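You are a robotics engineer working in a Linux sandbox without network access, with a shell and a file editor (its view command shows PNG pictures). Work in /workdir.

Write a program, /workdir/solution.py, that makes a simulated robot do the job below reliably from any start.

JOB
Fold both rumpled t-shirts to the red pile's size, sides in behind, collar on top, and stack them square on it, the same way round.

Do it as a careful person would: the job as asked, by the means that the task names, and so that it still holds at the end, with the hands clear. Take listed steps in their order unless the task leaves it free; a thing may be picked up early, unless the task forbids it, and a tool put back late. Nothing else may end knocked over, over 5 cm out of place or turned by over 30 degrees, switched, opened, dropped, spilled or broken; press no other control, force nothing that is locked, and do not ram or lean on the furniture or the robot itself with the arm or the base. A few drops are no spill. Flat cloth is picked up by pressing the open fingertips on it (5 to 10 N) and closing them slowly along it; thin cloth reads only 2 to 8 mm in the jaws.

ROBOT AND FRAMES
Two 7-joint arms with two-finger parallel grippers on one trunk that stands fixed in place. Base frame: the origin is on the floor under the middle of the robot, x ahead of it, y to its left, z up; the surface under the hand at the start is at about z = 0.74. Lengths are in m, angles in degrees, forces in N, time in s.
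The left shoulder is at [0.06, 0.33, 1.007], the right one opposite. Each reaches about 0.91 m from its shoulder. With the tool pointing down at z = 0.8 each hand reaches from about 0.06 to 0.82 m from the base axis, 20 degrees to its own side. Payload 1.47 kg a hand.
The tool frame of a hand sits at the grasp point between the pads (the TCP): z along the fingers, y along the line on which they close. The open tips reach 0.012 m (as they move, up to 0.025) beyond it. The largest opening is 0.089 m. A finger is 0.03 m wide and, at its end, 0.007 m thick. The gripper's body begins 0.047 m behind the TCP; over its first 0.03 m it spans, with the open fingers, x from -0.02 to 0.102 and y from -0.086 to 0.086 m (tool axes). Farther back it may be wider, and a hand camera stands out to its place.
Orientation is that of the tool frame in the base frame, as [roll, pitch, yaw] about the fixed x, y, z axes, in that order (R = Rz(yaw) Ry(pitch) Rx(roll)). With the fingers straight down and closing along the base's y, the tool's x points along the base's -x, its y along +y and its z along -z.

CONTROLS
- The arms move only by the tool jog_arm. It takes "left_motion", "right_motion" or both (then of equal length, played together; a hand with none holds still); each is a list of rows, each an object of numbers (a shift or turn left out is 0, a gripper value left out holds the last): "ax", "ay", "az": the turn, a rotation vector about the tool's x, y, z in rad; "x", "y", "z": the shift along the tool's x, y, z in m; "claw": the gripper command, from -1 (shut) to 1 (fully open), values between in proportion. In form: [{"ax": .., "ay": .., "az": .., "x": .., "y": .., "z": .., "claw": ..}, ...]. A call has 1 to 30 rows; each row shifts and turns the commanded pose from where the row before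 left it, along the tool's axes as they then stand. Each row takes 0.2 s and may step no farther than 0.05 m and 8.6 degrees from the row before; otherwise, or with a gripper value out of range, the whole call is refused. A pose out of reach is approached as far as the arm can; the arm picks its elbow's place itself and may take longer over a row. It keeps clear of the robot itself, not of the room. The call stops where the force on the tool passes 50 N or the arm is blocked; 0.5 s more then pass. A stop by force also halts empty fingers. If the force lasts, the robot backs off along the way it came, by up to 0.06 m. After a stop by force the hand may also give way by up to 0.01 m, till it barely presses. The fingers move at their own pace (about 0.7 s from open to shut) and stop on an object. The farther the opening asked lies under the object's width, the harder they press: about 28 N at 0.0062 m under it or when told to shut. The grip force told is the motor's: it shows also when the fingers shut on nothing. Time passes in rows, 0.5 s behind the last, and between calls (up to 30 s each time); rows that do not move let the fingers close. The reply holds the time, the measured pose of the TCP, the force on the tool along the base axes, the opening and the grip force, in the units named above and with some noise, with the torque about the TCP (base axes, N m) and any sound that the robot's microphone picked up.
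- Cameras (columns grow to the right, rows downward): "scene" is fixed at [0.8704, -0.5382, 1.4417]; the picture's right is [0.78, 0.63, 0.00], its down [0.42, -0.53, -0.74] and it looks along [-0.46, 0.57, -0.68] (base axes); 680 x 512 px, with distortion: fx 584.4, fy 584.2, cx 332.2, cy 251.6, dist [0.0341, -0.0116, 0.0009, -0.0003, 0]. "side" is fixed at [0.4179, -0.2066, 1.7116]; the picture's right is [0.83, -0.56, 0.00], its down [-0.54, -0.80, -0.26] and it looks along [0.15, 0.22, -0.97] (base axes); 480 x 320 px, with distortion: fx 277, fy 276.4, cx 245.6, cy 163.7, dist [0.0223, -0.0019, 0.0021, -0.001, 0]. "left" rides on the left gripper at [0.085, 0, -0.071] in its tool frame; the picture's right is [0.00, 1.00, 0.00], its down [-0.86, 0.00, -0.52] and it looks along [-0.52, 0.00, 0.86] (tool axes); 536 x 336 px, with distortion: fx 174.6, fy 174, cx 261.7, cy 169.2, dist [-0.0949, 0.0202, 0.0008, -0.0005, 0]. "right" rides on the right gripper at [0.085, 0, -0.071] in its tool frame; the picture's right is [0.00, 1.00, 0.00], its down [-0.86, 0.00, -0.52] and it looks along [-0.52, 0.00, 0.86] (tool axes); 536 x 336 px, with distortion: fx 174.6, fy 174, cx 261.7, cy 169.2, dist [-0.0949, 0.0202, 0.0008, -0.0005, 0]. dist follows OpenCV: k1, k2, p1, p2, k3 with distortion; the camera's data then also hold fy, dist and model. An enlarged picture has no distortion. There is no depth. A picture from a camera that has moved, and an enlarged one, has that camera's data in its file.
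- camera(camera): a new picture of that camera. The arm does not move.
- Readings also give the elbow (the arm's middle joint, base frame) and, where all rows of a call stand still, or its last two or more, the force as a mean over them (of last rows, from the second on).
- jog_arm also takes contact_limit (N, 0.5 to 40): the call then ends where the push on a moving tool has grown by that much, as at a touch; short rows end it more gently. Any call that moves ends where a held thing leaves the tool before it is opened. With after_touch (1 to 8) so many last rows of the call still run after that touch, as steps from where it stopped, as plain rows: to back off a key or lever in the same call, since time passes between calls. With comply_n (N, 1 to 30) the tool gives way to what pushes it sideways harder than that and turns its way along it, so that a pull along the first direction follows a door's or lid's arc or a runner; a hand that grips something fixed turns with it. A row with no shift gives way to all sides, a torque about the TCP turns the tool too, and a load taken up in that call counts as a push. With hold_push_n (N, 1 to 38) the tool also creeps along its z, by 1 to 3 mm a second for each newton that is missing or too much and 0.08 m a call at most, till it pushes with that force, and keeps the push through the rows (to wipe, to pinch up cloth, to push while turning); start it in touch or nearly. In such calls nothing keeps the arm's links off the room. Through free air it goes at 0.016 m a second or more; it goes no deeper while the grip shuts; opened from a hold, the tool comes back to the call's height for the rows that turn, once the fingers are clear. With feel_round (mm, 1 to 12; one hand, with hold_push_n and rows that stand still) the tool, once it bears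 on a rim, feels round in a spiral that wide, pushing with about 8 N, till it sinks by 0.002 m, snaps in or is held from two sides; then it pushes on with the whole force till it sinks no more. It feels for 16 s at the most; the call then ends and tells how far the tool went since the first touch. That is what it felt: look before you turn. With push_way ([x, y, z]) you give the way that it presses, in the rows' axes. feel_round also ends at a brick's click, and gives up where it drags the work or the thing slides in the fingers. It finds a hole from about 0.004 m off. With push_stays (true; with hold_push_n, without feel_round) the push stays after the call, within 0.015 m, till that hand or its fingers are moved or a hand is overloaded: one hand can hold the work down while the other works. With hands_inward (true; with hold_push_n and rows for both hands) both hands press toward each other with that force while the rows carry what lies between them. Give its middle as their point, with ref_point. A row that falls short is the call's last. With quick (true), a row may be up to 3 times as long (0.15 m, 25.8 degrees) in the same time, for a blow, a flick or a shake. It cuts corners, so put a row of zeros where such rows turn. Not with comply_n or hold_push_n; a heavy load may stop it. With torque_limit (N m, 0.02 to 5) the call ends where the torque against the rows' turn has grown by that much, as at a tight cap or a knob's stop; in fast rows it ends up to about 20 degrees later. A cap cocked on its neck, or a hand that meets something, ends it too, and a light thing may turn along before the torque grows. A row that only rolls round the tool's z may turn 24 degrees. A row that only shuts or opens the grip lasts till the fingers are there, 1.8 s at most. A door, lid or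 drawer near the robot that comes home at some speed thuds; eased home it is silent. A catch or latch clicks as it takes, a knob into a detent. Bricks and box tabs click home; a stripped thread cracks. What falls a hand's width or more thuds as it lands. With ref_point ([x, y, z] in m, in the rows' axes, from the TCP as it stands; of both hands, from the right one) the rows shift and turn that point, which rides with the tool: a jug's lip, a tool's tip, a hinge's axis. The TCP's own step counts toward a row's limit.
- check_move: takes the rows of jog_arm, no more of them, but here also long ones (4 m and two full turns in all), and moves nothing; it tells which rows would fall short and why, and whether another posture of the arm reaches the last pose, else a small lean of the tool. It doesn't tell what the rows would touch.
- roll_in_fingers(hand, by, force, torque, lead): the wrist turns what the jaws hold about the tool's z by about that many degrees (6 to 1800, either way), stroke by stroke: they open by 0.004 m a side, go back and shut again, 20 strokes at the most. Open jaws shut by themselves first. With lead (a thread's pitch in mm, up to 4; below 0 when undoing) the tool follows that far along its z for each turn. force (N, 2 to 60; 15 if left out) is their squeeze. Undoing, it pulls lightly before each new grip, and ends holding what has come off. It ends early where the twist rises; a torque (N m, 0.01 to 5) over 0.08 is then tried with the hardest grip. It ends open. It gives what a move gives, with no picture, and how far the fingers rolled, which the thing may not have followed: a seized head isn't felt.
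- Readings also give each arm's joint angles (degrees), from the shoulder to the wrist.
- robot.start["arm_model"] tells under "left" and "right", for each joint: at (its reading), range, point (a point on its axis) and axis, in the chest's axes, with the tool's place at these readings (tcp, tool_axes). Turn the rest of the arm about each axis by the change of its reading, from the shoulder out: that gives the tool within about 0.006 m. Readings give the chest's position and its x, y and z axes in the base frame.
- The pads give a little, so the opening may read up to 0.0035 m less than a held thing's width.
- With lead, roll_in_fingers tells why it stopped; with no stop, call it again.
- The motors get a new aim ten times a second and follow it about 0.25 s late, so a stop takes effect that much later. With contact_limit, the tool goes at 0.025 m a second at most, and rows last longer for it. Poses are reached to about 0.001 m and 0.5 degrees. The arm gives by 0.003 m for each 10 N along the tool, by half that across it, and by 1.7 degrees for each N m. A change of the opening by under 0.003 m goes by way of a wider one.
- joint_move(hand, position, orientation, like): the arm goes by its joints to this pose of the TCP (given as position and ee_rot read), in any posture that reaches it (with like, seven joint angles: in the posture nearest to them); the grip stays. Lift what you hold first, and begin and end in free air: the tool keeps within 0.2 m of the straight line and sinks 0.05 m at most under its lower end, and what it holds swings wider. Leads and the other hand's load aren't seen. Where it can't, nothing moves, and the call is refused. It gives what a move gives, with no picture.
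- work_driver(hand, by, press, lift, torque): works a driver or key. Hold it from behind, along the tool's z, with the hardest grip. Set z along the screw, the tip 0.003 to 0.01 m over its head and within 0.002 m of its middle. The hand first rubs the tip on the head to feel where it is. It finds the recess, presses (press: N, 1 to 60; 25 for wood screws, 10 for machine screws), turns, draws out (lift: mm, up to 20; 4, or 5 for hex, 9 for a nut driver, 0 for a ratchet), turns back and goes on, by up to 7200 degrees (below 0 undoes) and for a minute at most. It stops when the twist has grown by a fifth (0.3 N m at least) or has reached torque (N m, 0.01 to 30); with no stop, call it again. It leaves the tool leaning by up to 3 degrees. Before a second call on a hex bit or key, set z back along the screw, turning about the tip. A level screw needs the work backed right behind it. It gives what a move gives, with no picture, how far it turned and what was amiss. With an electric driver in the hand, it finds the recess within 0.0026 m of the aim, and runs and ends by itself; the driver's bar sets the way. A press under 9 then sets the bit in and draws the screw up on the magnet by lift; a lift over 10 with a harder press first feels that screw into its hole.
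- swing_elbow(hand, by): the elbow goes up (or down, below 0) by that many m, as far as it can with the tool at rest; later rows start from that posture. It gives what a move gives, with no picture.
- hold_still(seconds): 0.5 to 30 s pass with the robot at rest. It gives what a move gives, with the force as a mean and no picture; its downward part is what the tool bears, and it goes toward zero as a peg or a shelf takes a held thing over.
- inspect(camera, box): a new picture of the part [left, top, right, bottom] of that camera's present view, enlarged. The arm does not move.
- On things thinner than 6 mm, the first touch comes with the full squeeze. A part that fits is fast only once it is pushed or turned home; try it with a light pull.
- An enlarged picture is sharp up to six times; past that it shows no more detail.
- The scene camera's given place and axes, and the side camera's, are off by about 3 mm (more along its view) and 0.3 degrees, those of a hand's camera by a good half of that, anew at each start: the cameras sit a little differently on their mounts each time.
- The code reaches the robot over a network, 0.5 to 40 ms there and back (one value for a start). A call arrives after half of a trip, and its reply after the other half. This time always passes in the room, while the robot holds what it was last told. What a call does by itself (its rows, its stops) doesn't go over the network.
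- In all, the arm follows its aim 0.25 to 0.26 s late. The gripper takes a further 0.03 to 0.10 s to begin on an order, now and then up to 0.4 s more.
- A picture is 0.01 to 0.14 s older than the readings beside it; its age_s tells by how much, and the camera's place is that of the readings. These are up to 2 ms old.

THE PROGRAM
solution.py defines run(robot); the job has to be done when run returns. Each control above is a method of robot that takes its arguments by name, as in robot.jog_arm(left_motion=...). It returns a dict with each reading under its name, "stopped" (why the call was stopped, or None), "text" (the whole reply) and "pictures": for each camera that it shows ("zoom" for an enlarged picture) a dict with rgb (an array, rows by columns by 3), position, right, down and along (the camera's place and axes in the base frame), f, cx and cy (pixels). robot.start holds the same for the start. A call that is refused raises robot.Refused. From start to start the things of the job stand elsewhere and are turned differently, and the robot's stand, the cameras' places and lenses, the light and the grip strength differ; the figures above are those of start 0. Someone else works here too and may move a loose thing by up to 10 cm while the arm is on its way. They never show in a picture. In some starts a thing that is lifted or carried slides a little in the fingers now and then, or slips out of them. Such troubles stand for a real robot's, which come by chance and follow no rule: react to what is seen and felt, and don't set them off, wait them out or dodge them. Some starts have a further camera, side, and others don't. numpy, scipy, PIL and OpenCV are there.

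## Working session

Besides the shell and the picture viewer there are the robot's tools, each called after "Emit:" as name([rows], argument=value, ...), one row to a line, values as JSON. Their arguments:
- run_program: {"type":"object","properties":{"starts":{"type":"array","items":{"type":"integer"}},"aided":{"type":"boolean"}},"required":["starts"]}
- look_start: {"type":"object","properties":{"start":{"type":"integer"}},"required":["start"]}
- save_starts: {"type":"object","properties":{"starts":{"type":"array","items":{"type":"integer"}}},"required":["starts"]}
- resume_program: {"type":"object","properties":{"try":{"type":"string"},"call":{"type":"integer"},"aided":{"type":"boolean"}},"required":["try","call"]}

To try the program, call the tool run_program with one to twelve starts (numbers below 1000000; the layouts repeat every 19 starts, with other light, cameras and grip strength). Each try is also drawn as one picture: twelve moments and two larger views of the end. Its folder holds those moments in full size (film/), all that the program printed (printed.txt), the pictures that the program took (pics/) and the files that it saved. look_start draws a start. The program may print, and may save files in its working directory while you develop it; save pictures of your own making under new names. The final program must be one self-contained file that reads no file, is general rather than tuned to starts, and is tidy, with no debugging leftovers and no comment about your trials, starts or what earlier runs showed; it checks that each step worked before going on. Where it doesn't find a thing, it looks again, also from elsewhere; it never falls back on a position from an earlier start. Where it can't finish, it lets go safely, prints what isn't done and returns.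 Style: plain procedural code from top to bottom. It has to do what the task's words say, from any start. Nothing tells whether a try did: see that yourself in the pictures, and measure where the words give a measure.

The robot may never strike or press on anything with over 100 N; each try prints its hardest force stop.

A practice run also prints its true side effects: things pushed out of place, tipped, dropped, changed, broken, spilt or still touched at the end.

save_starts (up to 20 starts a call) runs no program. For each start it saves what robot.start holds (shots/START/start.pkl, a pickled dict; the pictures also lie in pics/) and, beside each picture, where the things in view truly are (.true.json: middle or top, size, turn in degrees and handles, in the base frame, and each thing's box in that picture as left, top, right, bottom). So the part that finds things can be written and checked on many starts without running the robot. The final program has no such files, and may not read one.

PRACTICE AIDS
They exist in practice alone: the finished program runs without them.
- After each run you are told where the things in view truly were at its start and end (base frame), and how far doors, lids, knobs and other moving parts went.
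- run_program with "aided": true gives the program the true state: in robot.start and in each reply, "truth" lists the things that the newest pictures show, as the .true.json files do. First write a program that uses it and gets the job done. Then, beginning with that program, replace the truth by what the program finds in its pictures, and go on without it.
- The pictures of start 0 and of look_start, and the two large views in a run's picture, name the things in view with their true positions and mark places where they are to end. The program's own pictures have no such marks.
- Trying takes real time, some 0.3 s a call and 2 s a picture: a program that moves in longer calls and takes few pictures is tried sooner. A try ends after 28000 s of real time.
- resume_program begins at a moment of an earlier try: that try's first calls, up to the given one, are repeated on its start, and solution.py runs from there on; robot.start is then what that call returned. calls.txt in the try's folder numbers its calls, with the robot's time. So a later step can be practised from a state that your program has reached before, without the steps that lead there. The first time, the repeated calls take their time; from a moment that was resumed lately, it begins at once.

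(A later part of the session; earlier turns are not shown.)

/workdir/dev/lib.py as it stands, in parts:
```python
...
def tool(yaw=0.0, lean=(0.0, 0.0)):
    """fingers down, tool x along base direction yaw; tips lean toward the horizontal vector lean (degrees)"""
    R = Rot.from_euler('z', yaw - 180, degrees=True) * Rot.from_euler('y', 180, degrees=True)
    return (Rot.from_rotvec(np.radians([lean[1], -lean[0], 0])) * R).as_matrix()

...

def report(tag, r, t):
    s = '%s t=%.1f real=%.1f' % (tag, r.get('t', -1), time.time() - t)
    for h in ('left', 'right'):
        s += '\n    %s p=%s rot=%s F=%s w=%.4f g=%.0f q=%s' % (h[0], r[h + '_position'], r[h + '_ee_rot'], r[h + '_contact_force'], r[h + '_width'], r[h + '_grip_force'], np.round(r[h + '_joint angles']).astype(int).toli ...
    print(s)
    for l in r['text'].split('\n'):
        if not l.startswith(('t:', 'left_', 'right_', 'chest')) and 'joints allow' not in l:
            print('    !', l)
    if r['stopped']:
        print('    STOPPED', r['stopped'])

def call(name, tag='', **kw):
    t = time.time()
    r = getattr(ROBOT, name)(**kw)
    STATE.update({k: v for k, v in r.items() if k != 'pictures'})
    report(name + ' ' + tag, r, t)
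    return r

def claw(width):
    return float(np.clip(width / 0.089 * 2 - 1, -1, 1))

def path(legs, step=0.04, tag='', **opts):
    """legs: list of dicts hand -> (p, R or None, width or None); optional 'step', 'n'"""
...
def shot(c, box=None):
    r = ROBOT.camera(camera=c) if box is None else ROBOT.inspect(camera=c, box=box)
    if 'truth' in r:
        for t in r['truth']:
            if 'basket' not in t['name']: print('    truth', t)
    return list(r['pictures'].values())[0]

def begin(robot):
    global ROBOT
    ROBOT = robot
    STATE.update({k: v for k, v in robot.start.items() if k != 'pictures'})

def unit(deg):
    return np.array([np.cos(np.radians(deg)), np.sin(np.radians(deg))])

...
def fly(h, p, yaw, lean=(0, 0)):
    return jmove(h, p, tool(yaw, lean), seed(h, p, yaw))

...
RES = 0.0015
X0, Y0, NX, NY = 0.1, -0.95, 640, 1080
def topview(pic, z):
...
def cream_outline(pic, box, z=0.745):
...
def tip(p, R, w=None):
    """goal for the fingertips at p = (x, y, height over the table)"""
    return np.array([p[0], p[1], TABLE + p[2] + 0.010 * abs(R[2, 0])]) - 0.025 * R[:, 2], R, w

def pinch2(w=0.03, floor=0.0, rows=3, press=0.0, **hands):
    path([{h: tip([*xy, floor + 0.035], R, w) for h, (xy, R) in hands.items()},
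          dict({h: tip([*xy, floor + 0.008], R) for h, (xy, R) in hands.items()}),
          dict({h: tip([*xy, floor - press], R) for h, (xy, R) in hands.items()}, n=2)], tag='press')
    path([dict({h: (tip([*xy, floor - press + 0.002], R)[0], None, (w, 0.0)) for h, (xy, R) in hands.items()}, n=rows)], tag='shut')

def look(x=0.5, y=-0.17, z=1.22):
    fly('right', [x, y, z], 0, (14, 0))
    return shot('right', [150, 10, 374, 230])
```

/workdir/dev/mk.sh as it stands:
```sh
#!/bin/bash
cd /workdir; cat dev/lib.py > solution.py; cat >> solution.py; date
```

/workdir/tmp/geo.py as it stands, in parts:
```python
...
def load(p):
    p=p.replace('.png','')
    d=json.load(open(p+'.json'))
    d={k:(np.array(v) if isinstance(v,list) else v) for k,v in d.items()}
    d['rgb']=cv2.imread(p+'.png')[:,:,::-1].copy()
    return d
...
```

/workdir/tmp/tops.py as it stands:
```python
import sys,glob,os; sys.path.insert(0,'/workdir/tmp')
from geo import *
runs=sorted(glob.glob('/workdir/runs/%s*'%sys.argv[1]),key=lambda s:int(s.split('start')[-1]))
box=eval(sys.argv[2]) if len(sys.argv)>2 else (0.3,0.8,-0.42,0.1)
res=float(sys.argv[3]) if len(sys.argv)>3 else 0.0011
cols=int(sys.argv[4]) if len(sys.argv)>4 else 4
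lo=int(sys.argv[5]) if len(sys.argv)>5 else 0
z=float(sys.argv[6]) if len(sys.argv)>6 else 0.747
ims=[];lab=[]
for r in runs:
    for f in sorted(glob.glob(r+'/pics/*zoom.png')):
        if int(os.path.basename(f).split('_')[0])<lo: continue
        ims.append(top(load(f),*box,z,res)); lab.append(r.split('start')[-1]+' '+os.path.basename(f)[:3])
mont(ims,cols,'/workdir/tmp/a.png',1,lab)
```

View /workdir/tmp/a.png

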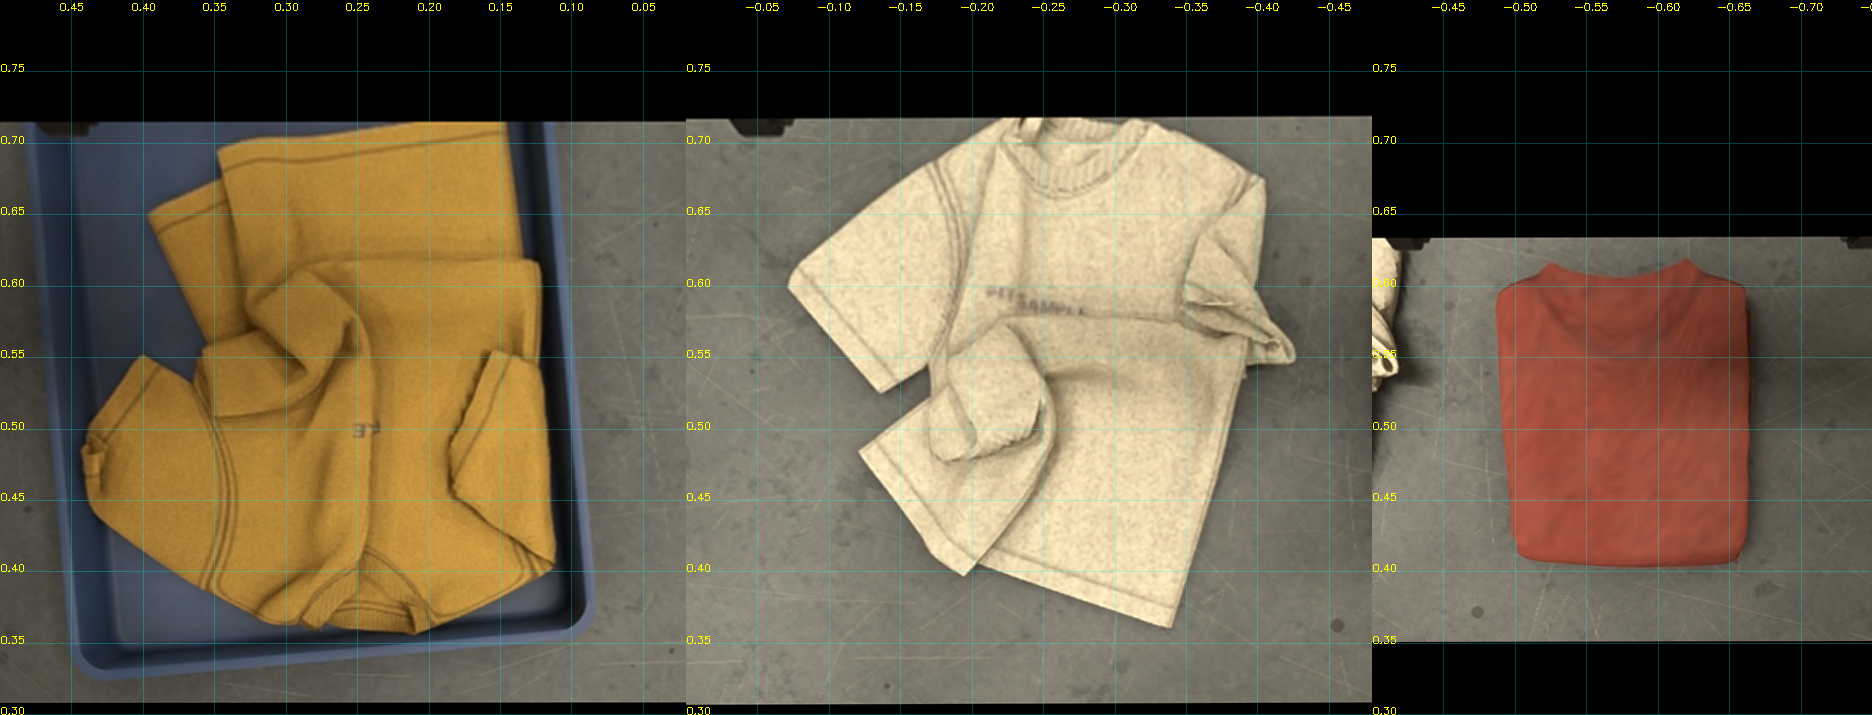

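Emit:
save_starts(starts=[99,118,137])

```text
shots/99: start.pkl, pics/000_scene.true.json, pics/000_right.true.json, pics/000_left.true.json, pics/000_side.true.json
shots/118: start.pkl, pics/000_scene.true.json, pics/000_right.true.json, pics/000_left.true.json, pics/000_side.true.json
shots/137: start.pkl, pics/000_scene.true.json, pics/000_right.true.json, pics/000_left.true.json, pics/000_side.true.json
```

```bash
cd /workdir; python3 - <<'E'
import pickle
for s in [4,23,42,61,80,99,118,137]:
    S=pickle.load(open('shots/%d/start.pkl'%s,'rb')); print(s,round(S['pictures']['scene']['f'],1),S['left_position'],S['right_position'],list(S['pictures']))
E
python3 - <<'E'
import re
s=open('/workdir/dev/lib.py').read()
old=s[s.index('def report'):s.index('def call')]
new='''def report(tag, r, t):
    s = '%s t=%.1f real=%.0f' % (tag, r.get('t', -1), time.time() - t)
    for h in ('left', 'right'):
        s += '\\n    %s p=%s F=%s w=%.4f g=%.0f q=%s' % (h[0], np.round(r[h + '_position'], 3).tolist(), r[h + '_contact_force'], r[h + '_width'], r[h + '_grip_force'], np.round(r[h + '_joint angles']).astype(int).tolist())
    for l in r['text'].split('\\n'):
        if not l.startswith(('t:', 'left_', 'right_', 'chest')) and 'joints allow' not in l:
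            s += '\\n    ! ' + l
            print(tag, l)
    if r['stopped']:
        print(tag, 'STOPPED', r['stopped'])
    log(s)

def log(*a):
    with open('log.txt', 'a') as f:
        print(*a, file=f)

'''
open('/workdir/dev/lib.py','w').write(s.replace(old,new))
E
```

```text
4 615.3 [0.4133, 0.2082, 1.0931] [0.4805, -0.0964, 1.0541] ['scene', 'right', 'left', 'side']
23 491.7 [0.4205, 0.1935, 1.0085] [0.4466, -0.1216, 1.042] ['scene', 'right', 'left', 'side']
42 692.6 [0.4093, 0.2161, 1.03] [0.4429, -0.1341, 0.987] ['scene', 'right', 'left', 'side']
61 575.6 [0.4112, 0.2119, 1.0725] [0.4476, -0.1171, 0.9975] ['scene', 'right', 'left', 'side']
80 560.8 [0.4569, 0.2766, 0.9882] [0.4448, -0.1272, 1.0063] ['scene', 'right', 'left', 'side']
99 580.1 [0.3795, 0.2651, 1.0785] [0.4426, -0.1356, 1.0594] ['scene', 'right', 'left', 'side']
118 595.4 [0.4198, 0.1951, 1.0259] [0.4448, -0.1275, 0.9876] ['scene', 'right', 'left', 'side']
137 562.8 [0.4057, 0.2223, 1.0843] [0.3776, -0.1035, 1.0812] ['scene', 'right', 'left', 'side']
```

```bash
cd /workdir; dev/mk.sh <<'E'

def run(robot):
    begin(robot)
    v = {615.3: 0, 491.7: 1, 692.6: 2, 575.6: 3, 560.8: 4, 580.1: 5, 595.4: 6, 562.8: 7}[round(robot.start['pictures']['scene']['f'], 1)]
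    t0 = time.time()
    span = [0.38, 0.37, 0.39, 0.38, 0.38, 0.37, 0.39, 0.38][v]
    wp = [0.03, 0.03, 0.03, 0.045, 0.03, 0.045, 0.045, 0.02][v]
    press = [0, 0, 0, 0, 0.002, 0.002, 0, 0.001][v]
    apex = [0.16, 0.08, 0.12, 0.16, 0.08, 0.12, 0.06, 0.12][v]
    fly('right', [0.55, -0.36, 1.0], -12)
    fly('left', [0.45, -0.1, 0.95], -50)
    hem = np.array([0.486, -0.12]) + 0.058 * unit(220) + 0.014 * unit(-50)
    pinch2(wp, rows=1, press=press, left=(hem, tool(-50)))
    sh = [0.692, -0.207]
    path([dict(left=tip([0.44, -0.13, 0.07], tool(-55))), dict(left=tip([0.42, -0.03, 0.10], tool(-65)), right=tip([*sh, 0.08], tool(-12), wp))], step=0.049)
    pinch2(wp, rows=1, press=press, right=(sh, tool(-12)))
    yr = -0.395; yl = yr + span
    A, B = tool(-90, (20, 0)), tool(-90, (30, 0))
    Xn = 0.40
    path([dict(left=tip([0.50, -0.01, 0.2], tool(-75)), right=tip([0.70, -0.30, 0.2], tool(-45))),
          dict(left=tip([0.70, yl, 0.39], A), right=tip([0.70, yr, 0.39], A)),
          dict(left=tip([0.745, yl, 0.37], B), right=tip([0.745, yr, 0.37], B))], step=0.049, tag='hang')
    shot('scene'); shot('side')
    path([dict(left=tip([0.72, yl, 0.32], B), right=tip([0.72, yr, 0.32], B)),
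          dict(left=tip([Xn + 0.08, yl, 0.09], B), right=tip([Xn + 0.08, yr, 0.09], B)),
          dict(left=tip([Xn, yl, 0.012], B), right=tip([Xn, yr, 0.012], B)),
          dict(left=tip([Xn - 0.004, yl, 0.013], B, 0.025), right=tip([Xn - 0.004, yr, 0.013], B, 0.025), n=2),
          dict(left=tip([Xn - 0.04, yl, 0.04], B), right=tip([Xn - 0.04, yr, 0.04], B)),
          dict(left=tip([0.45, 0.1, 0.25], tool(-60), 0.089), right=tip([0.45, yr, 0.25], tool(-60), 0.089))], step=0.04, tag='lay')
    fly('left', [0.5, 0.28, 1.05], -45)
    pic = look(0.48, -0.2)
    C = cream_outline(pic, (0.295, 0.9, -0.48, 0.08))
    cuff = C[np.argmax(C @ unit(-15))]; hem = C[np.argmax(C @ unit(55))]
    near = np.median(C[(C[:, 0] < C[:, 0].min() + 0.03) & (C[:, 1] > -0.33) & (C[:, 1] < -0.08), 0])
    log('cuff', cuff, 'hem', hem, 'near', near)
    Xf = near + 0.178
    a = cuff + [-0.012, 0.012]; b = hem + [-0.010, -0.018]
    mr, ml = a[0] - Xf - 0.017, b[0] - Xf - 0.015
    fly('right', [*a, 0.9], 90); fly('left', [*b, 0.9], -90)
    Rr, Rl = tool(90), tool(-90)
    pinch2(0.03, rows=1, press=press, left=(b, Rl), right=(a, Rr))
    Fr, Fl = tool(90, (30, 0)), tool(-90, (30, 0))
    path([dict(right=tip([Xf + mr * 0.6, a[1], mr * 0.7], Rr), left=tip([Xf + ml * 0.6, b[1], ml * 0.7 + 0.005], Rl)),
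          dict(right=tip([Xf - mr * 0.3, a[1], mr * 0.8], Fr), left=tip([Xf - ml * 0.3, b[1], ml * 0.8 + 0.005], Fl)),
          dict(right=tip([Xf - mr, a[1], 0.02], Fr), left=tip([Xf - ml, b[1], 0.012], Fl)),
          dict(right=tip([Xf - mr - 0.004, a[1], 0.021], Fr, 0.025), left=tip([Xf - ml - 0.004, b[1], 0.013], Fl, 0.025), n=2),
          dict(right=tip([Xf - mr - 0.035, a[1], 0.05], Fr), left=tip([Xf - ml - 0.035, b[1], 0.045], Fl)),
          dict(left=tip([0.45, 0.1, 0.25], tool(-60), 0.089), right=tip([0.45, a[1], 0.25], tool(60), 0.089))], step=0.04, tag='fold')
    fly('left', [0.5, 0.28, 1.05], -45)
    pic = look(0.48, -0.2)
    C = cream_outline(pic, (0.295, 0.9, -0.48, 0.08))
    def mid(y):
        x = C[abs(C[:, 1] - y) < 0.004, 0]
        return (x.min() + x.max()) / 2
    xh, xc = mid(C[:, 1].max() - 0.04), mid(C[:, 1].min() + 0.07)
    yh = C[abs(C[:, 0] - xh) < 0.015, 1].max(); yc = C[abs(C[:, 0] - xc) < 0.015, 1].min()
    log('hem', xh, yh, 'collar', xc, yc)
    fly('right', [xh, yh - 0.012, 0.9], 0)
    pinch2(0.03, rows=1, press=press, right=([xh, yh - 0.012], tool(0)))
    F = tool(0, (0, 30))
    ye = yc + 0.025
    path([dict(right=tip([xh, yh - 0.08, apex * 0.7], tool(0))),
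          dict(right=tip([(xh + xc) / 2, (yh + ye) / 2, apex], tool(0, (0, 20)))),
          dict(right=tip([xc, ye + 0.07, apex * 0.6 + 0.01], F)),
          dict(right=tip([xc, ye, 0.025], F)),
          dict(right=tip([xc, ye - 0.004, 0.026], F, 0.025), n=2),
          dict(right=tip([xc, ye - 0.035, 0.06], F)),
          dict(right=tip([xc, ye, 0.25], tool(0), 0.089))], step=0.04, tag='half')
    pic = look(0.48, -0.27, 1.15)
    C = cream_outline(pic, (0.295, 0.9, -0.48, 0.08), 0.755)
    xm = mid(C[:, 1].max() - 0.04); yf = C[abs(C[:, 0] - xm) < 0.015, 1].max()
    L = yf - C[:, 1].min()
    log('fold', xm, yf, L)
    wt = [0.045, 0.06][v % 2]
    yp = yf - wt / 2 + 0.006
    fly('right', [xm, yp, 0.9], 0)
    pinch2(wt, rows=1, floor=0.004, right=([xm, yp], tool(0)))
    px, py, H = 0.405, -0.578, 0.042
    T = tool(-90, (30, 0))
    path([dict(right=tip([xm, yp - 0.06, 0.12], tool(0))), dict(right=tip([xm, yp - 0.16, L + 0.03], tool(0))),
          dict(right=tip([px + L + 0.01, py, H + L + 0.03], tool(-90, (15, 0))))], step=0.045, tag='carry')
    shot('scene'); shot('side')
    path([dict(right=tip([px + L, py, H + L - 0.03], T)),
          dict(right=tip([px + L * 0.4, py, H + L * 0.5], T)),
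          dict(right=tip([px + 0.01, py, H + 0.015], T)),
          dict(right=tip([px + 0.006, py, H + 0.016], T, 0.04), n=2),
          dict(right=tip([px - 0.035, py, H + 0.05], T)),
          dict(right=tip([px, py, 0.25], tool(-60), 0.089))], step=0.04, tag='stack')
    look(0.5, -0.55, 1.12)
    print('real', time.time() - t0)
E
```

```text
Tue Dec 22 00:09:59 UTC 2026
```

Emit:
run_program(starts=[4,23,42,61,80,99,118,137])

```text
start 4: the program crashed; ended at 37 s after 16 calls; force stops 0; side effects: none; picture: runs/010_start4/film.png
truly, at the start (base frame, m): yellow t-shirt middle [0.532, 0.259, 0.753]; cream t-shirt middle [0.557, -0.258, 0.751]; sample basket middle [0.547, 0.279, 0.765], turned -85.0 degrees
truly, at the end (base frame, m): yellow t-shirt middle [0.532, 0.259, 0.753]; cream t-shirt middle [0.529, -0.236, 0.749]; sample basket middle [0.547, 0.279, 0.765], turned -85.0 degrees; folded red t-shirt middle [0.516, -0.575, 0.771], turned -89.0 degrees; folded red t-shirt middle [0.515, -0.583, 0.75], turned -91.0 degrees
jog_arm hang rows=13 left hand out of reach, approached as far as the arm can: row 11 (row 11: the arm is stretched; short by 0.046 m and 4.0 degrees)
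Traceback (most recent call last):
  File "solution.py", line 202, in run
    fly('right', [*a, 0.9], 90); fly('left', [*b, 0.9], -90)
                                 ~~~^^^^^^^^^^^^^^^^^^^^^^^^
  File "solution.py", line 105, in fly
    return jmove(h, p, tool(yaw, lean), seed(h, p, yaw))
  File "solution.py", line 82, in jmove
    return call('joint_move', h, hand=h, position=[float(v) for v in p], orientation=[float(v) for v in Rot.from_matrix(R).as_euler('xyz', degrees=True)], **kw)
  File "solution.py", line 36, in call
    r = getattr(ROBOT, name)(**kw)
Refused: it found no way there; nothing moved

start 23: the program ran to its end; ended at 76 s after 38 calls; force stops 0; side effects: none; picture: runs/010_start23/film.png
truly, at the start (base frame, m): yellow t-shirt middle [0.532, 0.259, 0.753]; cream t-shirt middle [0.557, -0.258, 0.751]; sample basket middle [0.547, 0.279, 0.765], turned -85.0 degrees
truly, at the end (base frame, m): yellow t-shirt middle [0.532, 0.259, 0.753]; cream t-shirt middle [0.493, -0.227, 0.749]; sample basket middle [0.547, 0.279, 0.765], turned -85.0 degrees; folded red t-shirt middle [0.516, -0.575, 0.771], turned -89.0 degrees; folded red t-shirt middle [0.515, -0.583, 0.75], turned -91.0 degrees
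jog_arm hang rows=13 left hand out of reach, approached as far as the arm can: row 10 (row 10: the arm is stretched; short by 0.006 m and 0.0 degrees)
jog_arm carry rows=23 right hand out of reach, approached as far as the arm can: row 16 (row 16: the arm is stretched; short by 0.027 m and 5.0 degrees)
jog_arm stack rows=30 right hand out of reach, approached as far as the arm can: row 1 (row 1: the arm is stretched; short by 0.023 m and 4.0 degrees)
jog_arm stack rows=4 right hand out of reach, approached as far as the arm can: row 1 (row 1: the arm is stretched; short by 0.028 m and 7.0 degrees)
real 515.5299532413483

start 42: the program ran to its end; ended at 83 s after 37 calls; force stops 0; side effects: none; picture: runs/010_start42/film.png
truly, at the start (base frame, m): yellow t-shirt middle [0.532, 0.259, 0.753]; cream t-shirt middle [0.557, -0.258, 0.751]; sample basket middle [0.547, 0.279, 0.765], turned -85.0 degrees
truly, at the end (base frame, m): yellow t-shirt middle [0.532, 0.259, 0.753]; cream t-shirt middle [0.635, -0.561, 0.777]; sample basket middle [0.547, 0.279, 0.765], turned -85.0 degrees; folded red t-shirt middle [0.516, -0.575, 0.771], turned -89.0 degrees; folded red t-shirt middle [0.515, -0.583, 0.75], turned -91.0 degrees
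jog_arm hang rows=13 left hand out of reach, approached as far as the arm can: row 11 (row 11: the arm is stretched; short by 0.035 m and 3.0 degrees)
jog_arm carry rows=20 right hand out of reach, approached as far as the arm can: row 19 (row 19: the arm is stretched; short by 0.006 m and 1.0 degrees)
real 750.5936088562012

start 61: the program ran to its end; ended at 80 s after 37 calls; force stops 0; side effects: none; picture: runs/010_start61/film.png
truly, at the start (base frame, m): yellow t-shirt middle [0.532, 0.259, 0.753]; cream t-shirt middle [0.557, -0.258, 0.751]; sample basket middle [0.547, 0.279, 0.765], turned -85.0 degrees
truly, at the end (base frame, m): yellow t-shirt middle [0.532, 0.259, 0.753]; cream t-shirt middle [0.555, -0.579, 0.792]; sample basket middle [0.547, 0.279, 0.765], turned -85.0 degrees; folded red t-shirt middle [0.516, -0.575, 0.771], turned -89.0 degrees; folded red t-shirt middle [0.515, -0.583, 0.75], turned -91.0 degrees
jog_arm hang rows=13 left hand out of reach, approached as far as the arm can: row 11 (row 11: the arm is stretched; short by 0.045 m and 4.0 degrees)
real 788.0639576911926

start 80: the program ran to its end; ended at 82 s after 37 calls; force stops 0; side effects: none; picture: runs/010_start80/film.png
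truly, at the start (base frame, m): yellow t-shirt middle [0.532, 0.259, 0.753]; cream t-shirt middle [0.557, -0.258, 0.751]; sample basket middle [0.547, 0.279, 0.765], turned -85.0 degrees
truly, at the end (base frame, m): yellow t-shirt middle [0.532, 0.259, 0.753]; cream t-shirt middle [0.589, -0.569, 0.787]; sample basket middle [0.547, 0.279, 0.765], turned -85.0 degrees; folded red t-shirt middle [0.516, -0.575, 0.771], turned -89.0 degrees; folded red t-shirt middle [0.515, -0.583, 0.75], turned -91.0 degrees
jog_arm hang rows=13 left hand out of reach, approached as far as the arm can: row 10 (row 10: the arm is stretched; short by 0.005 m and 0.0 degrees)
real 673.8389649391174

start 99: the program ran to its end; ended at 79 s after 37 calls; force stops 0; side effects: none; picture: runs/010_start99/film.png
truly, at the start (base frame, m): yellow t-shirt middle [0.532, 0.259, 0.753]; cream t-shirt middle [0.557, -0.258, 0.751]; sample basket middle [0.547, 0.279, 0.765], turned -85.0 degrees
truly, at the end (base frame, m): yellow t-shirt middle [0.532, 0.259, 0.753]; cream t-shirt middle [0.506, -0.577, 0.8]; sample basket middle [0.547, 0.279, 0.765], turned -85.0 degrees; folded red t-shirt middle [0.516, -0.575, 0.771], turned -89.0 degrees; folded red t-shirt middle [0.515, -0.583, 0.75], turned -91.0 degrees
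jog_arm hang rows=13 left hand out of reach, approached as far as the arm can: row 10 (row 10: the arm is stretched; short by 0.013 m and 1.0 degrees)
real 697.4982368946075

start 118: the program ran to its end; ended at 82 s after 37 calls; force stops 0; side effects: none; picture: runs/010_start118/film.png
truly, at the start (base frame, m): yellow t-shirt middle [0.532, 0.259, 0.753]; cream t-shirt middle [0.557, -0.258, 0.751]; sample basket middle [0.547, 0.279, 0.765], turned -85.0 degrees
truly, at the end (base frame, m): yellow t-shirt middle [0.532, 0.259, 0.753]; cream t-shirt middle [0.56, -0.581, 0.794]; sample basket middle [0.547, 0.279, 0.765], turned -85.0 degrees; folded red t-shirt middle [0.516, -0.575, 0.771], turned -89.0 degrees; folded red t-shirt middle [0.515, -0.583, 0.75], turned -91.0 degrees
jog_arm hang rows=13 left hand out of reach, approached as far as the arm can: row 11 (row 11: the arm is stretched; short by 0.036 m and 3.0 degrees)
real 715.0379528999329

start 137: the program crashed; ended at 38 s after 16 calls; force stops 0; side effects: none; picture: runs/010_start137/film.png
truly, at the start (base frame, m): yellow t-shirt middle [0.532, 0.259, 0.753]; cream t-shirt middle [0.557, -0.258, 0.751]; sample basket middle [0.547, 0.279, 0.765], turned -85.0 degrees
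truly, at the end (base frame, m): yellow t-shirt middle [0.532, 0.259, 0.753]; cream t-shirt middle [0.586, -0.03, 0.755]; sample basket middle [0.547, 0.279, 0.765], turned -85.0 degrees
jog_arm hang rows=13 left hand out of reach, approached as far as the arm can: row 11 (row 11: the arm is stretched; short by 0.044 m and 4.0 degrees)
  return _methods._mean(a, axis=axis, dtype=dtype,
  ret = ret.dtype.type(ret / rcount)
Traceback (most recent call last):
  File "solution.py", line 202, in run
    fly('right', [*a, 0.9], 90); fly('left', [*b, 0.9], -90)
                                 ~~~^^^^^^^^^^^^^^^^^^^^^^^^
  File "solution.py", line 105, in fly
    return jmove(h, p, tool(yaw, lean), seed(h, p, yaw))
  File "solution.py", line 82, in jmove
    return call('joint_move', h, hand=h, position=[float(v) for v in p], orientation=[float(v) for v in Rot.from_matrix(R).as_euler('xyz', degrees=True)], **kw)
  File "solution.py", line 36, in call
    r = getattr(ROBOT, name)(**kw)
Refused: it found no way there; nothing moved
```

```bash
cd /workdir; python3 tmp/tops.py 010 "(0.3,0.8,-0.7,0.08)" 0.002 4; grep -A3 -E "shut|hang" runs/010_start99/log.txt | head -60
```

```text
jog_arm shut rows=1 t=11.2 real=32
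    l p=[0.451, -0.171, 0.769] F=[-1.4, -0.7, 12.2] w=0.0044 g=15 q=[44, 46, 10, 85, -8, 49, 7]
    r p=[0.55, -0.36, 1.0] F=[0.3, -0.5, -0.7] w=0.0889 g=0 q=[-2, 3, -1, 108, 0, 69, 9]
jog_arm  rows=8 t=14.1 real=65
--
jog_arm shut rows=1 t=16.9 real=28
    l p=[0.418, -0.026, 0.858] F=[-0.1, 0.0, -0.3] w=0.0038 g=27 q=[32, 15, 14, 117, -5, 49, -16]
    r p=[0.694, -0.208, 0.77] F=[-1.3, -2.5, 11.4] w=0.0058 g=16 q=[9, 47, 2, 81, -3, 51, 25]
jog_arm hang rows=13 t=20.4 real=86
    l p=[0.652, -0.022, 1.115] F=[0.3, 0.6, -0.4] w=0.0038 g=27 q=[32, 50, 7, 22, -15, 95, -53]
    r p=[0.693, -0.381, 1.111] F=[-0.5, 1.0, -1.1] w=0.0044 g=26 q=[3, 20, -12, 73, 8, 72, 74]
    ! left hand out of reach, approached as far as the arm can: row 10 (row 10: the arm is stretched; short by 0.013 m and 1.0 degrees)
--
jog_arm shut rows=1 t=42.1 real=14
    l p=[0.609, -0.063, 0.767] F=[-1.5, -0.7, 7.9] w=0.0028 g=27 q=[34, 54, 3, 68, -3, 57, -53]
    r p=[0.647, -0.35, 0.768] F=[-2.5, 0.4, 13.4] w=0.0022 g=26 q=[-14, 38, 13, 100, -12, 43, -84]
jog_arm fold rows=19 t=47.2 real=39
--
jog_arm shut rows=1 t=55.8 real=12
    l p=[0.5, 0.28, 1.05] F=[0.4, 0.5, -0.5] w=0.0889 g=0 q=[9, -7, -2, 111, 0, 76, -38]
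    r p=[0.477, -0.033, 0.768] F=[1.3, -1.7, 12.4] w=0.0028 g=8 q=[47, 26, -11, 119, 9, 35, 29]
jog_arm half rows=23 t=61.1 real=47
--
jog_arm shut rows=1 t=67.8 real=34
    l p=[0.5, 0.28, 1.05] F=[-0.5, -0.1, 0.3] w=0.0889 g=0 q=[9, -7, -2, 111, 0, 76, -38]
    r p=[0.474, -0.246, 0.775] F=[1.2, -0.9, 10.5] w=0.0083 g=27 q=[9, 12, 2, 139, -1, 29, 12]
jog_arm carry rows=18 t=71.9 real=55
```

View /workdir/tmp/a.png

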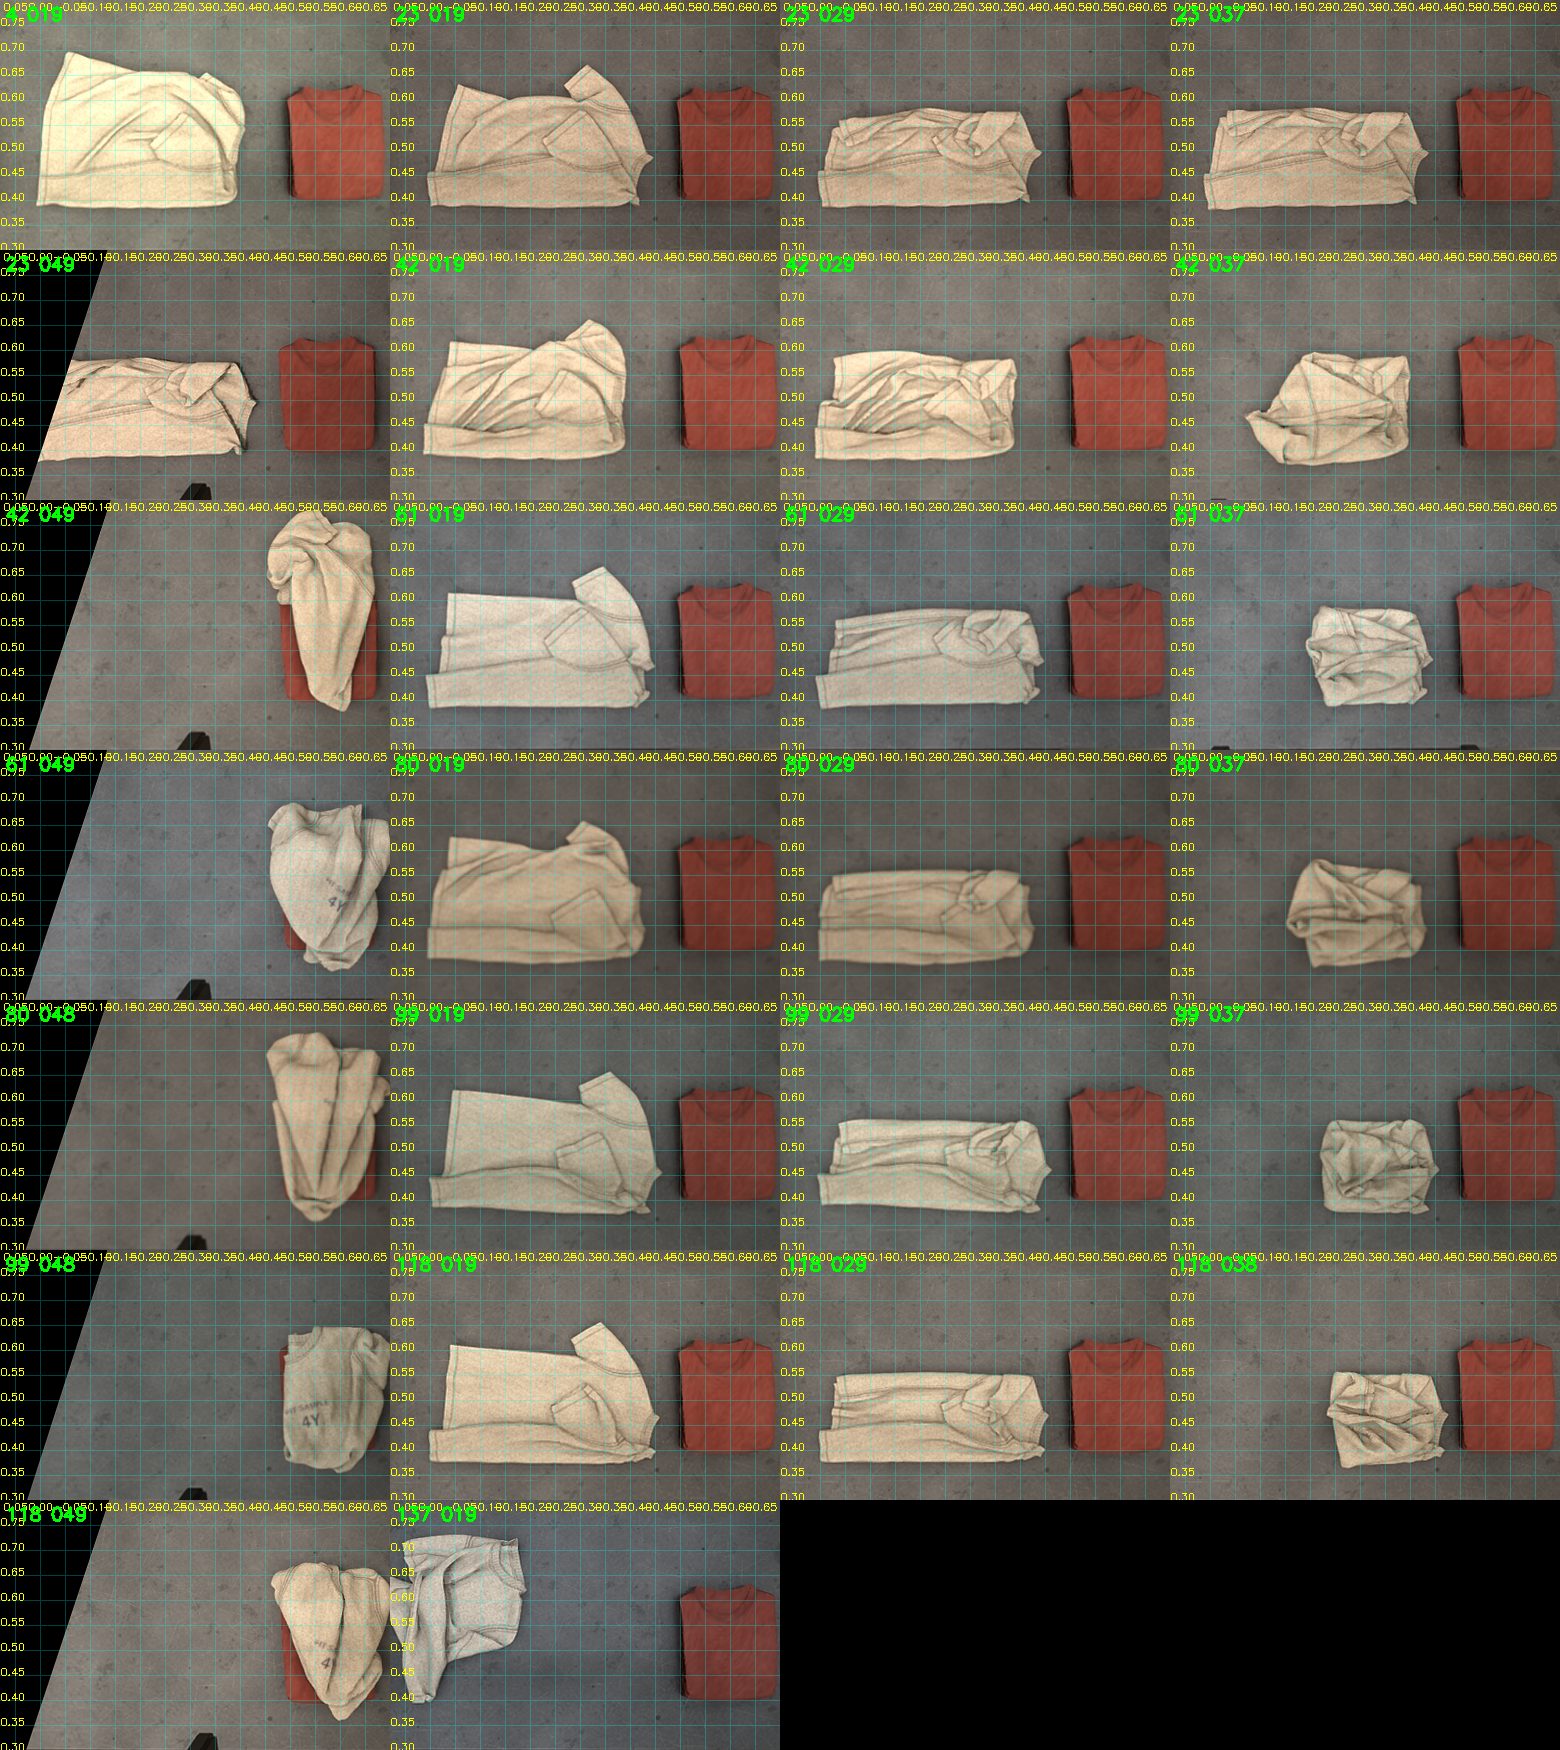

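```bash
cd /workdir; dev/mk.sh <<'E'

def red_rect(pic):
    im, ok = topview(pic, 0.782)
    m = (ok & (im[:, :, 0] > 1.7 * im[:, :, 1]) & (im[:, :, 0] > 40)).astype('u1')
    m[:int((0.2 - X0) / RES)] = 0
    m = cv2.morphologyEx(m, cv2.MORPH_OPEN, np.ones((5, 5)))
    c = max(cv2.findContours(m, cv2.RETR_EXTERNAL, cv2.CHAIN_APPROX_NONE)[0], key=cv2.contourArea)[:, 0]
    P = np.c_[X0 + RES * c[:, 1], Y0 + RES * c[:, 0]].astype('f4')
    (x, y), (a, b), t = cv2.minAreaRect(P)
    if a < b: a, b, t = b, a, t + 90
    return np.array([x, y]), a, b, (t + 90) % 180 - 90

def zoom(h, pic, x0, x1, y0, y1, z=0.76):
    D = np.array([[x, y, z] for x in (x0, x1) for y in (y0, y1)]) - pic['position']
    d = D @ pic['along']
    x, y = D @ pic['right'] / d, D @ pic['down'] / d
    g = 1 + pic['dist'][0] * (x * x + y * y) + pic['dist'][1] * (x * x + y * y) ** 2
    u, v = pic['f'] * x * g + pic['cx'], pic['f'] * y * g + pic['cy']
    return shot(h, [int(max(u.min(), 0)), int(max(v.min(), 0)), int(min(u.max(), 535)), int(min(v.max(), 335))])

def run(robot):
    begin(robot)
    fly('right', [0.52, -0.3, 1.22], 0, (22, 0))
    fly('left', [0.52, 0.25, 1.22], 0, (22, 0))
    a = shot('right'); b = shot('left')
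    c, L, W, t = red_rect(a)
    zoom('right', a, c[0] - 0.24, c[0] + 0.3, -0.52, 0.02)
    zoom('left', b, c[0] - 0.24, c[0] + 0.3, 0.0, 0.55)
    def see(c):
        fly('right', [c[0] - 0.02, c[1], 1.12], 0, (22, 0))
        p = shot('right')
        r = red_rect(zoom('right', p, c[0] - 0.16, c[0] + 0.16, c[1] - 0.16, c[1] + 0.16, 0.782))
        print('pile', *[np.round(v, 3) for v in r])
        return r
    c, L, W, t = see(c)
    if round(robot.start['pictures']['scene']['f'], 1) not in (615.3,):
        return
    R = tool(90)
    y = c[1] - W / 2 - 0.015
    fly('right', [c[0], y - 0.015, 0.9], 90)
    path([dict(right=tip([c[0], y - 0.015, -0.005], R, 0.089))], step=0.03)
    path([dict(right=tip([c[0], y + 0.02, -0.005], R))], step=0.01, contact_limit=15)
    path([dict(right=tip([c[0], y + 0.06, -0.005], R))], step=0.02)
    path([dict(right=tip([c[0], y + 0.04, -0.005], R)), dict(right=tip([c[0], y + 0.04, 0.15], R))], step=0.04)
    c, L, W, t = see(c + [0, 0.06])
    R = tool(90)
    y = c[1] + W / 2 + 0.015
    fly('right', [c[0], y + 0.01, 0.9], 90)
    path([dict(right=tip([c[0], y + 0.01, -0.005], R, 0.089)), dict(right=tip([c[0], y - 0.06, -0.005], R), step=0.02)], step=0.03)
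    path([dict(right=tip([c[0], y - 0.04, -0.005], R)), dict(right=tip([c[0], y - 0.04, 0.15], R))], step=0.04)
    c, L, W, t = see(c - [0, 0.06])
E
```

```text
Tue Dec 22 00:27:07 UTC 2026
```

Emit:
run_program(starts=[0,1,2,3,4,5,6,7,8,9,10,11])

```text
start 0: the program ran to its end; ended at 10 s after 9 calls; force stops 0; side effects: none; picture: runs/011_start0/film.png
truly, at the start (base frame, m): yellow t-shirt middle [0.612, 0.185, 0.753]; cream t-shirt middle [0.611, -0.268, 0.751]; sample basket middle [0.628, 0.205, 0.765], turned -89.0 degrees
truly, at the end (base frame, m): yellow t-shirt middle [0.612, 0.185, 0.753]; cream t-shirt middle [0.611, -0.268, 0.751]; folded red t-shirt middle [0.616, -0.575, 0.771], turned -89.0 degrees; folded red t-shirt middle [0.615, -0.584, 0.75], turned -91.0 degrees
pile [ 0.614 -0.575] 0.212 0.179 1.818

start 1: the program ran to its end; ended at 10 s after 9 calls; force stops 0; side effects: none; picture: runs/011_start1/film.png
truly, at the start (base frame, m): yellow t-shirt middle [0.452, 0.355, 0.753]; cream t-shirt middle [0.474, -0.202, 0.751]; sample basket middle [0.467, 0.375, 0.765], turned -87.0 degrees
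truly, at the end (base frame, m): yellow t-shirt middle [0.452, 0.355, 0.753]; cream t-shirt middle [0.474, -0.202, 0.751]; folded red t-shirt middle [0.466, -0.525, 0.771], turned -89.0 degrees; folded red t-shirt middle [0.465, -0.533, 0.75], turned -91.0 degrees
pile [ 0.464 -0.526] 0.213 0.178 0.0

start 2: the program ran to its end; ended at 10 s after 9 calls; force stops 0; side effects: none; picture: runs/011_start2/film.png
truly, at the start (base frame, m): yellow t-shirt middle [0.46, 0.326, 0.753]; cream t-shirt middle [0.408, -0.21, 0.751]; sample basket middle [0.48, 0.341, 0.765], turned -101.0 degrees
truly, at the end (base frame, m): yellow t-shirt middle [0.46, 0.326, 0.753]; cream t-shirt middle [0.408, -0.21, 0.751]; folded red t-shirt middle [0.416, -0.525, 0.771], turned -89.0 degrees; folded red t-shirt middle [0.415, -0.533, 0.75], turned -91.0 degrees
pile [ 0.414 -0.527] 0.213 0.181 2.684

start 3: the program ran to its end; ended at 10 s after 9 calls; force stops 0; side effects: none; picture: runs/011_start3/film.png
truly, at the start (base frame, m): yellow t-shirt middle [0.517, 0.254, 0.753]; cream t-shirt middle [0.512, -0.255, 0.751]; sample basket middle [0.532, 0.274, 0.765], turned -86.0 degrees
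truly, at the end (base frame, m): yellow t-shirt middle [0.517, 0.254, 0.753]; cream t-shirt middle [0.512, -0.255, 0.751]; folded red t-shirt middle [0.466, -0.575, 0.771], turned -89.0 degrees; folded red t-shirt middle [0.465, -0.583, 0.75], turned -91.0 degrees
pile [ 0.463 -0.575] 0.216 0.179 1.79

start 4: the program ran to its end; ended at 33 s after 23 calls; force stops 0; side effects: none; picture: runs/011_start4/film.png
truly, at the start (base frame, m): yellow t-shirt middle [0.532, 0.259, 0.753]; cream t-shirt middle [0.557, -0.258, 0.751]; sample basket middle [0.547, 0.279, 0.765], turned -85.0 degrees
truly, at the end (base frame, m): yellow t-shirt middle [0.532, 0.259, 0.753]; cream t-shirt middle [0.557, -0.261, 0.749]; folded red t-shirt middle [0.505, -0.567, 0.771], turned -93.0 degrees; folded red t-shirt middle [0.506, -0.57, 0.75], turned -93.0 degrees
pile [ 0.516 -0.576] 0.212 0.18 1.818
pile [ 0.513 -0.507] 0.212 0.182 4.611
pile [ 0.506 -0.566] 0.213 0.176 -1.364

start 5: the program ran to its end; ended at 10 s after 9 calls; force stops 0; side effects: none; picture: runs/011_start5/film.png
truly, at the start (base frame, m): yellow t-shirt middle [0.553, 0.234, 0.753]; cream t-shirt middle [0.564, -0.277, 0.751]; sample basket middle [0.57, 0.252, 0.765], turned -94.0 degrees
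truly, at the end (base frame, m): yellow t-shirt middle [0.553, 0.234, 0.753]; cream t-shirt middle [0.564, -0.277, 0.751]; folded red t-shirt middle [0.516, -0.575, 0.771], turned -89.0 degrees; folded red t-shirt middle [0.515, -0.583, 0.75], turned -91.0 degrees
pile [ 0.515 -0.574] 0.212 0.179 1.818

start 6: the program ran to its end; ended at 11 s after 9 calls; force stops 0; side effects: none; picture: runs/011_start6/film.png
truly, at the start (base frame, m): yellow t-shirt middle [0.43, 0.181, 0.753]; cream t-shirt middle [0.426, -0.305, 0.751]; sample basket middle [0.448, 0.198, 0.765], turned -96.0 degrees
truly, at the end (base frame, m): yellow t-shirt middle [0.43, 0.181, 0.753]; cream t-shirt middle [0.426, -0.305, 0.751]; folded red t-shirt middle [0.416, -0.625, 0.771], turned -89.0 degrees; folded red t-shirt middle [0.415, -0.633, 0.75], turned -91.0 degrees
pile [ 0.418 -0.624] 0.212 0.179 2.684

start 7: the program ran to its end; ended at 10 s after 9 calls; force stops 0; side effects: none; picture: runs/011_start7/film.png
truly, at the start (base frame, m): yellow t-shirt middle [0.518, 0.258, 0.753]; cream t-shirt middle [0.603, -0.29, 0.751]; sample basket middle [0.533, 0.278, 0.765], turned -87.0 degrees
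truly, at the end (base frame, m): yellow t-shirt middle [0.518, 0.258, 0.753]; cream t-shirt middle [0.603, -0.29, 0.751]; folded red t-shirt middle [0.516, -0.575, 0.771], turned -89.0 degrees; folded red t-shirt middle [0.515, -0.583, 0.75], turned -91.0 degrees
pile [ 0.515 -0.576] 0.213 0.178 0.0

start 8: the program ran to its end; ended at 10 s after 9 calls; force stops 0; side effects: none; picture: runs/011_start8/film.png
truly, at the start (base frame, m): yellow t-shirt middle [0.449, 0.251, 0.753]; cream t-shirt middle [0.441, -0.249, 0.751]; sample basket middle [0.462, 0.273, 0.765], turned -80.0 degrees
truly, at the end (base frame, m): yellow t-shirt middle [0.449, 0.251, 0.753]; cream t-shirt middle [0.441, -0.249, 0.751]; folded red t-shirt middle [0.416, -0.575, 0.771], turned -89.0 degrees; folded red t-shirt middle [0.415, -0.583, 0.75], turned -91.0 degrees
pile [ 0.416 -0.575] 0.211 0.179 1.848

start 9: the program ran to its end; ended at 9 s after 9 calls; force stops 0; side effects: none; picture: runs/011_start9/film.png
truly, at the start (base frame, m): yellow t-shirt middle [0.403, 0.327, 0.753]; cream t-shirt middle [0.422, -0.192, 0.751]; sample basket middle [0.42, 0.345, 0.765], turned -94.0 degrees
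truly, at the end (base frame, m): yellow t-shirt middle [0.403, 0.327, 0.753]; cream t-shirt middle [0.422, -0.192, 0.751]; folded red t-shirt middle [0.416, -0.475, 0.771], turned -89.0 degrees; folded red t-shirt middle [0.415, -0.483, 0.75], turned -91.0 degrees
pile [ 0.413 -0.476] 0.213 0.18 0.939

start 10: the program ran to its end; ended at 11 s after 9 calls; force stops 0; side effects: none; picture: runs/011_start10/film.png
truly, at the start (base frame, m): yellow t-shirt middle [0.427, 0.23, 0.753]; cream t-shirt middle [0.427, -0.306, 0.751]; sample basket middle [0.439, 0.252, 0.765], turned -80.0 degrees
truly, at the end (base frame, m): yellow t-shirt middle [0.427, 0.23, 0.753]; cream t-shirt middle [0.427, -0.306, 0.751]; folded red t-shirt middle [0.416, -0.625, 0.771], turned -89.0 degrees; folded red t-shirt middle [0.415, -0.633, 0.75], turned -91.0 degrees
pile [ 0.419 -0.623] 0.212 0.177 1.818

start 11: the program ran to its end; ended at 10 s after 9 calls; force stops 0; side effects: none; picture: runs/011_start11/film.png
truly, at the start (base frame, m): yellow t-shirt middle [0.605, 0.277, 0.753]; cream t-shirt middle [0.629, -0.263, 0.751]; sample basket middle [0.62, 0.298, 0.765], turned -86.0 degrees
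truly, at the end (base frame, m): yellow t-shirt middle [0.605, 0.277, 0.753]; cream t-shirt middle [0.629, -0.263, 0.751]; folded red t-shirt middle [0.616, -0.575, 0.771], turned -89.0 degrees; folded red t-shirt middle [0.615, -0.584, 0.75], turned -91.0 degrees
pile [ 0.616 -0.577] 0.213 0.18 1.818
```

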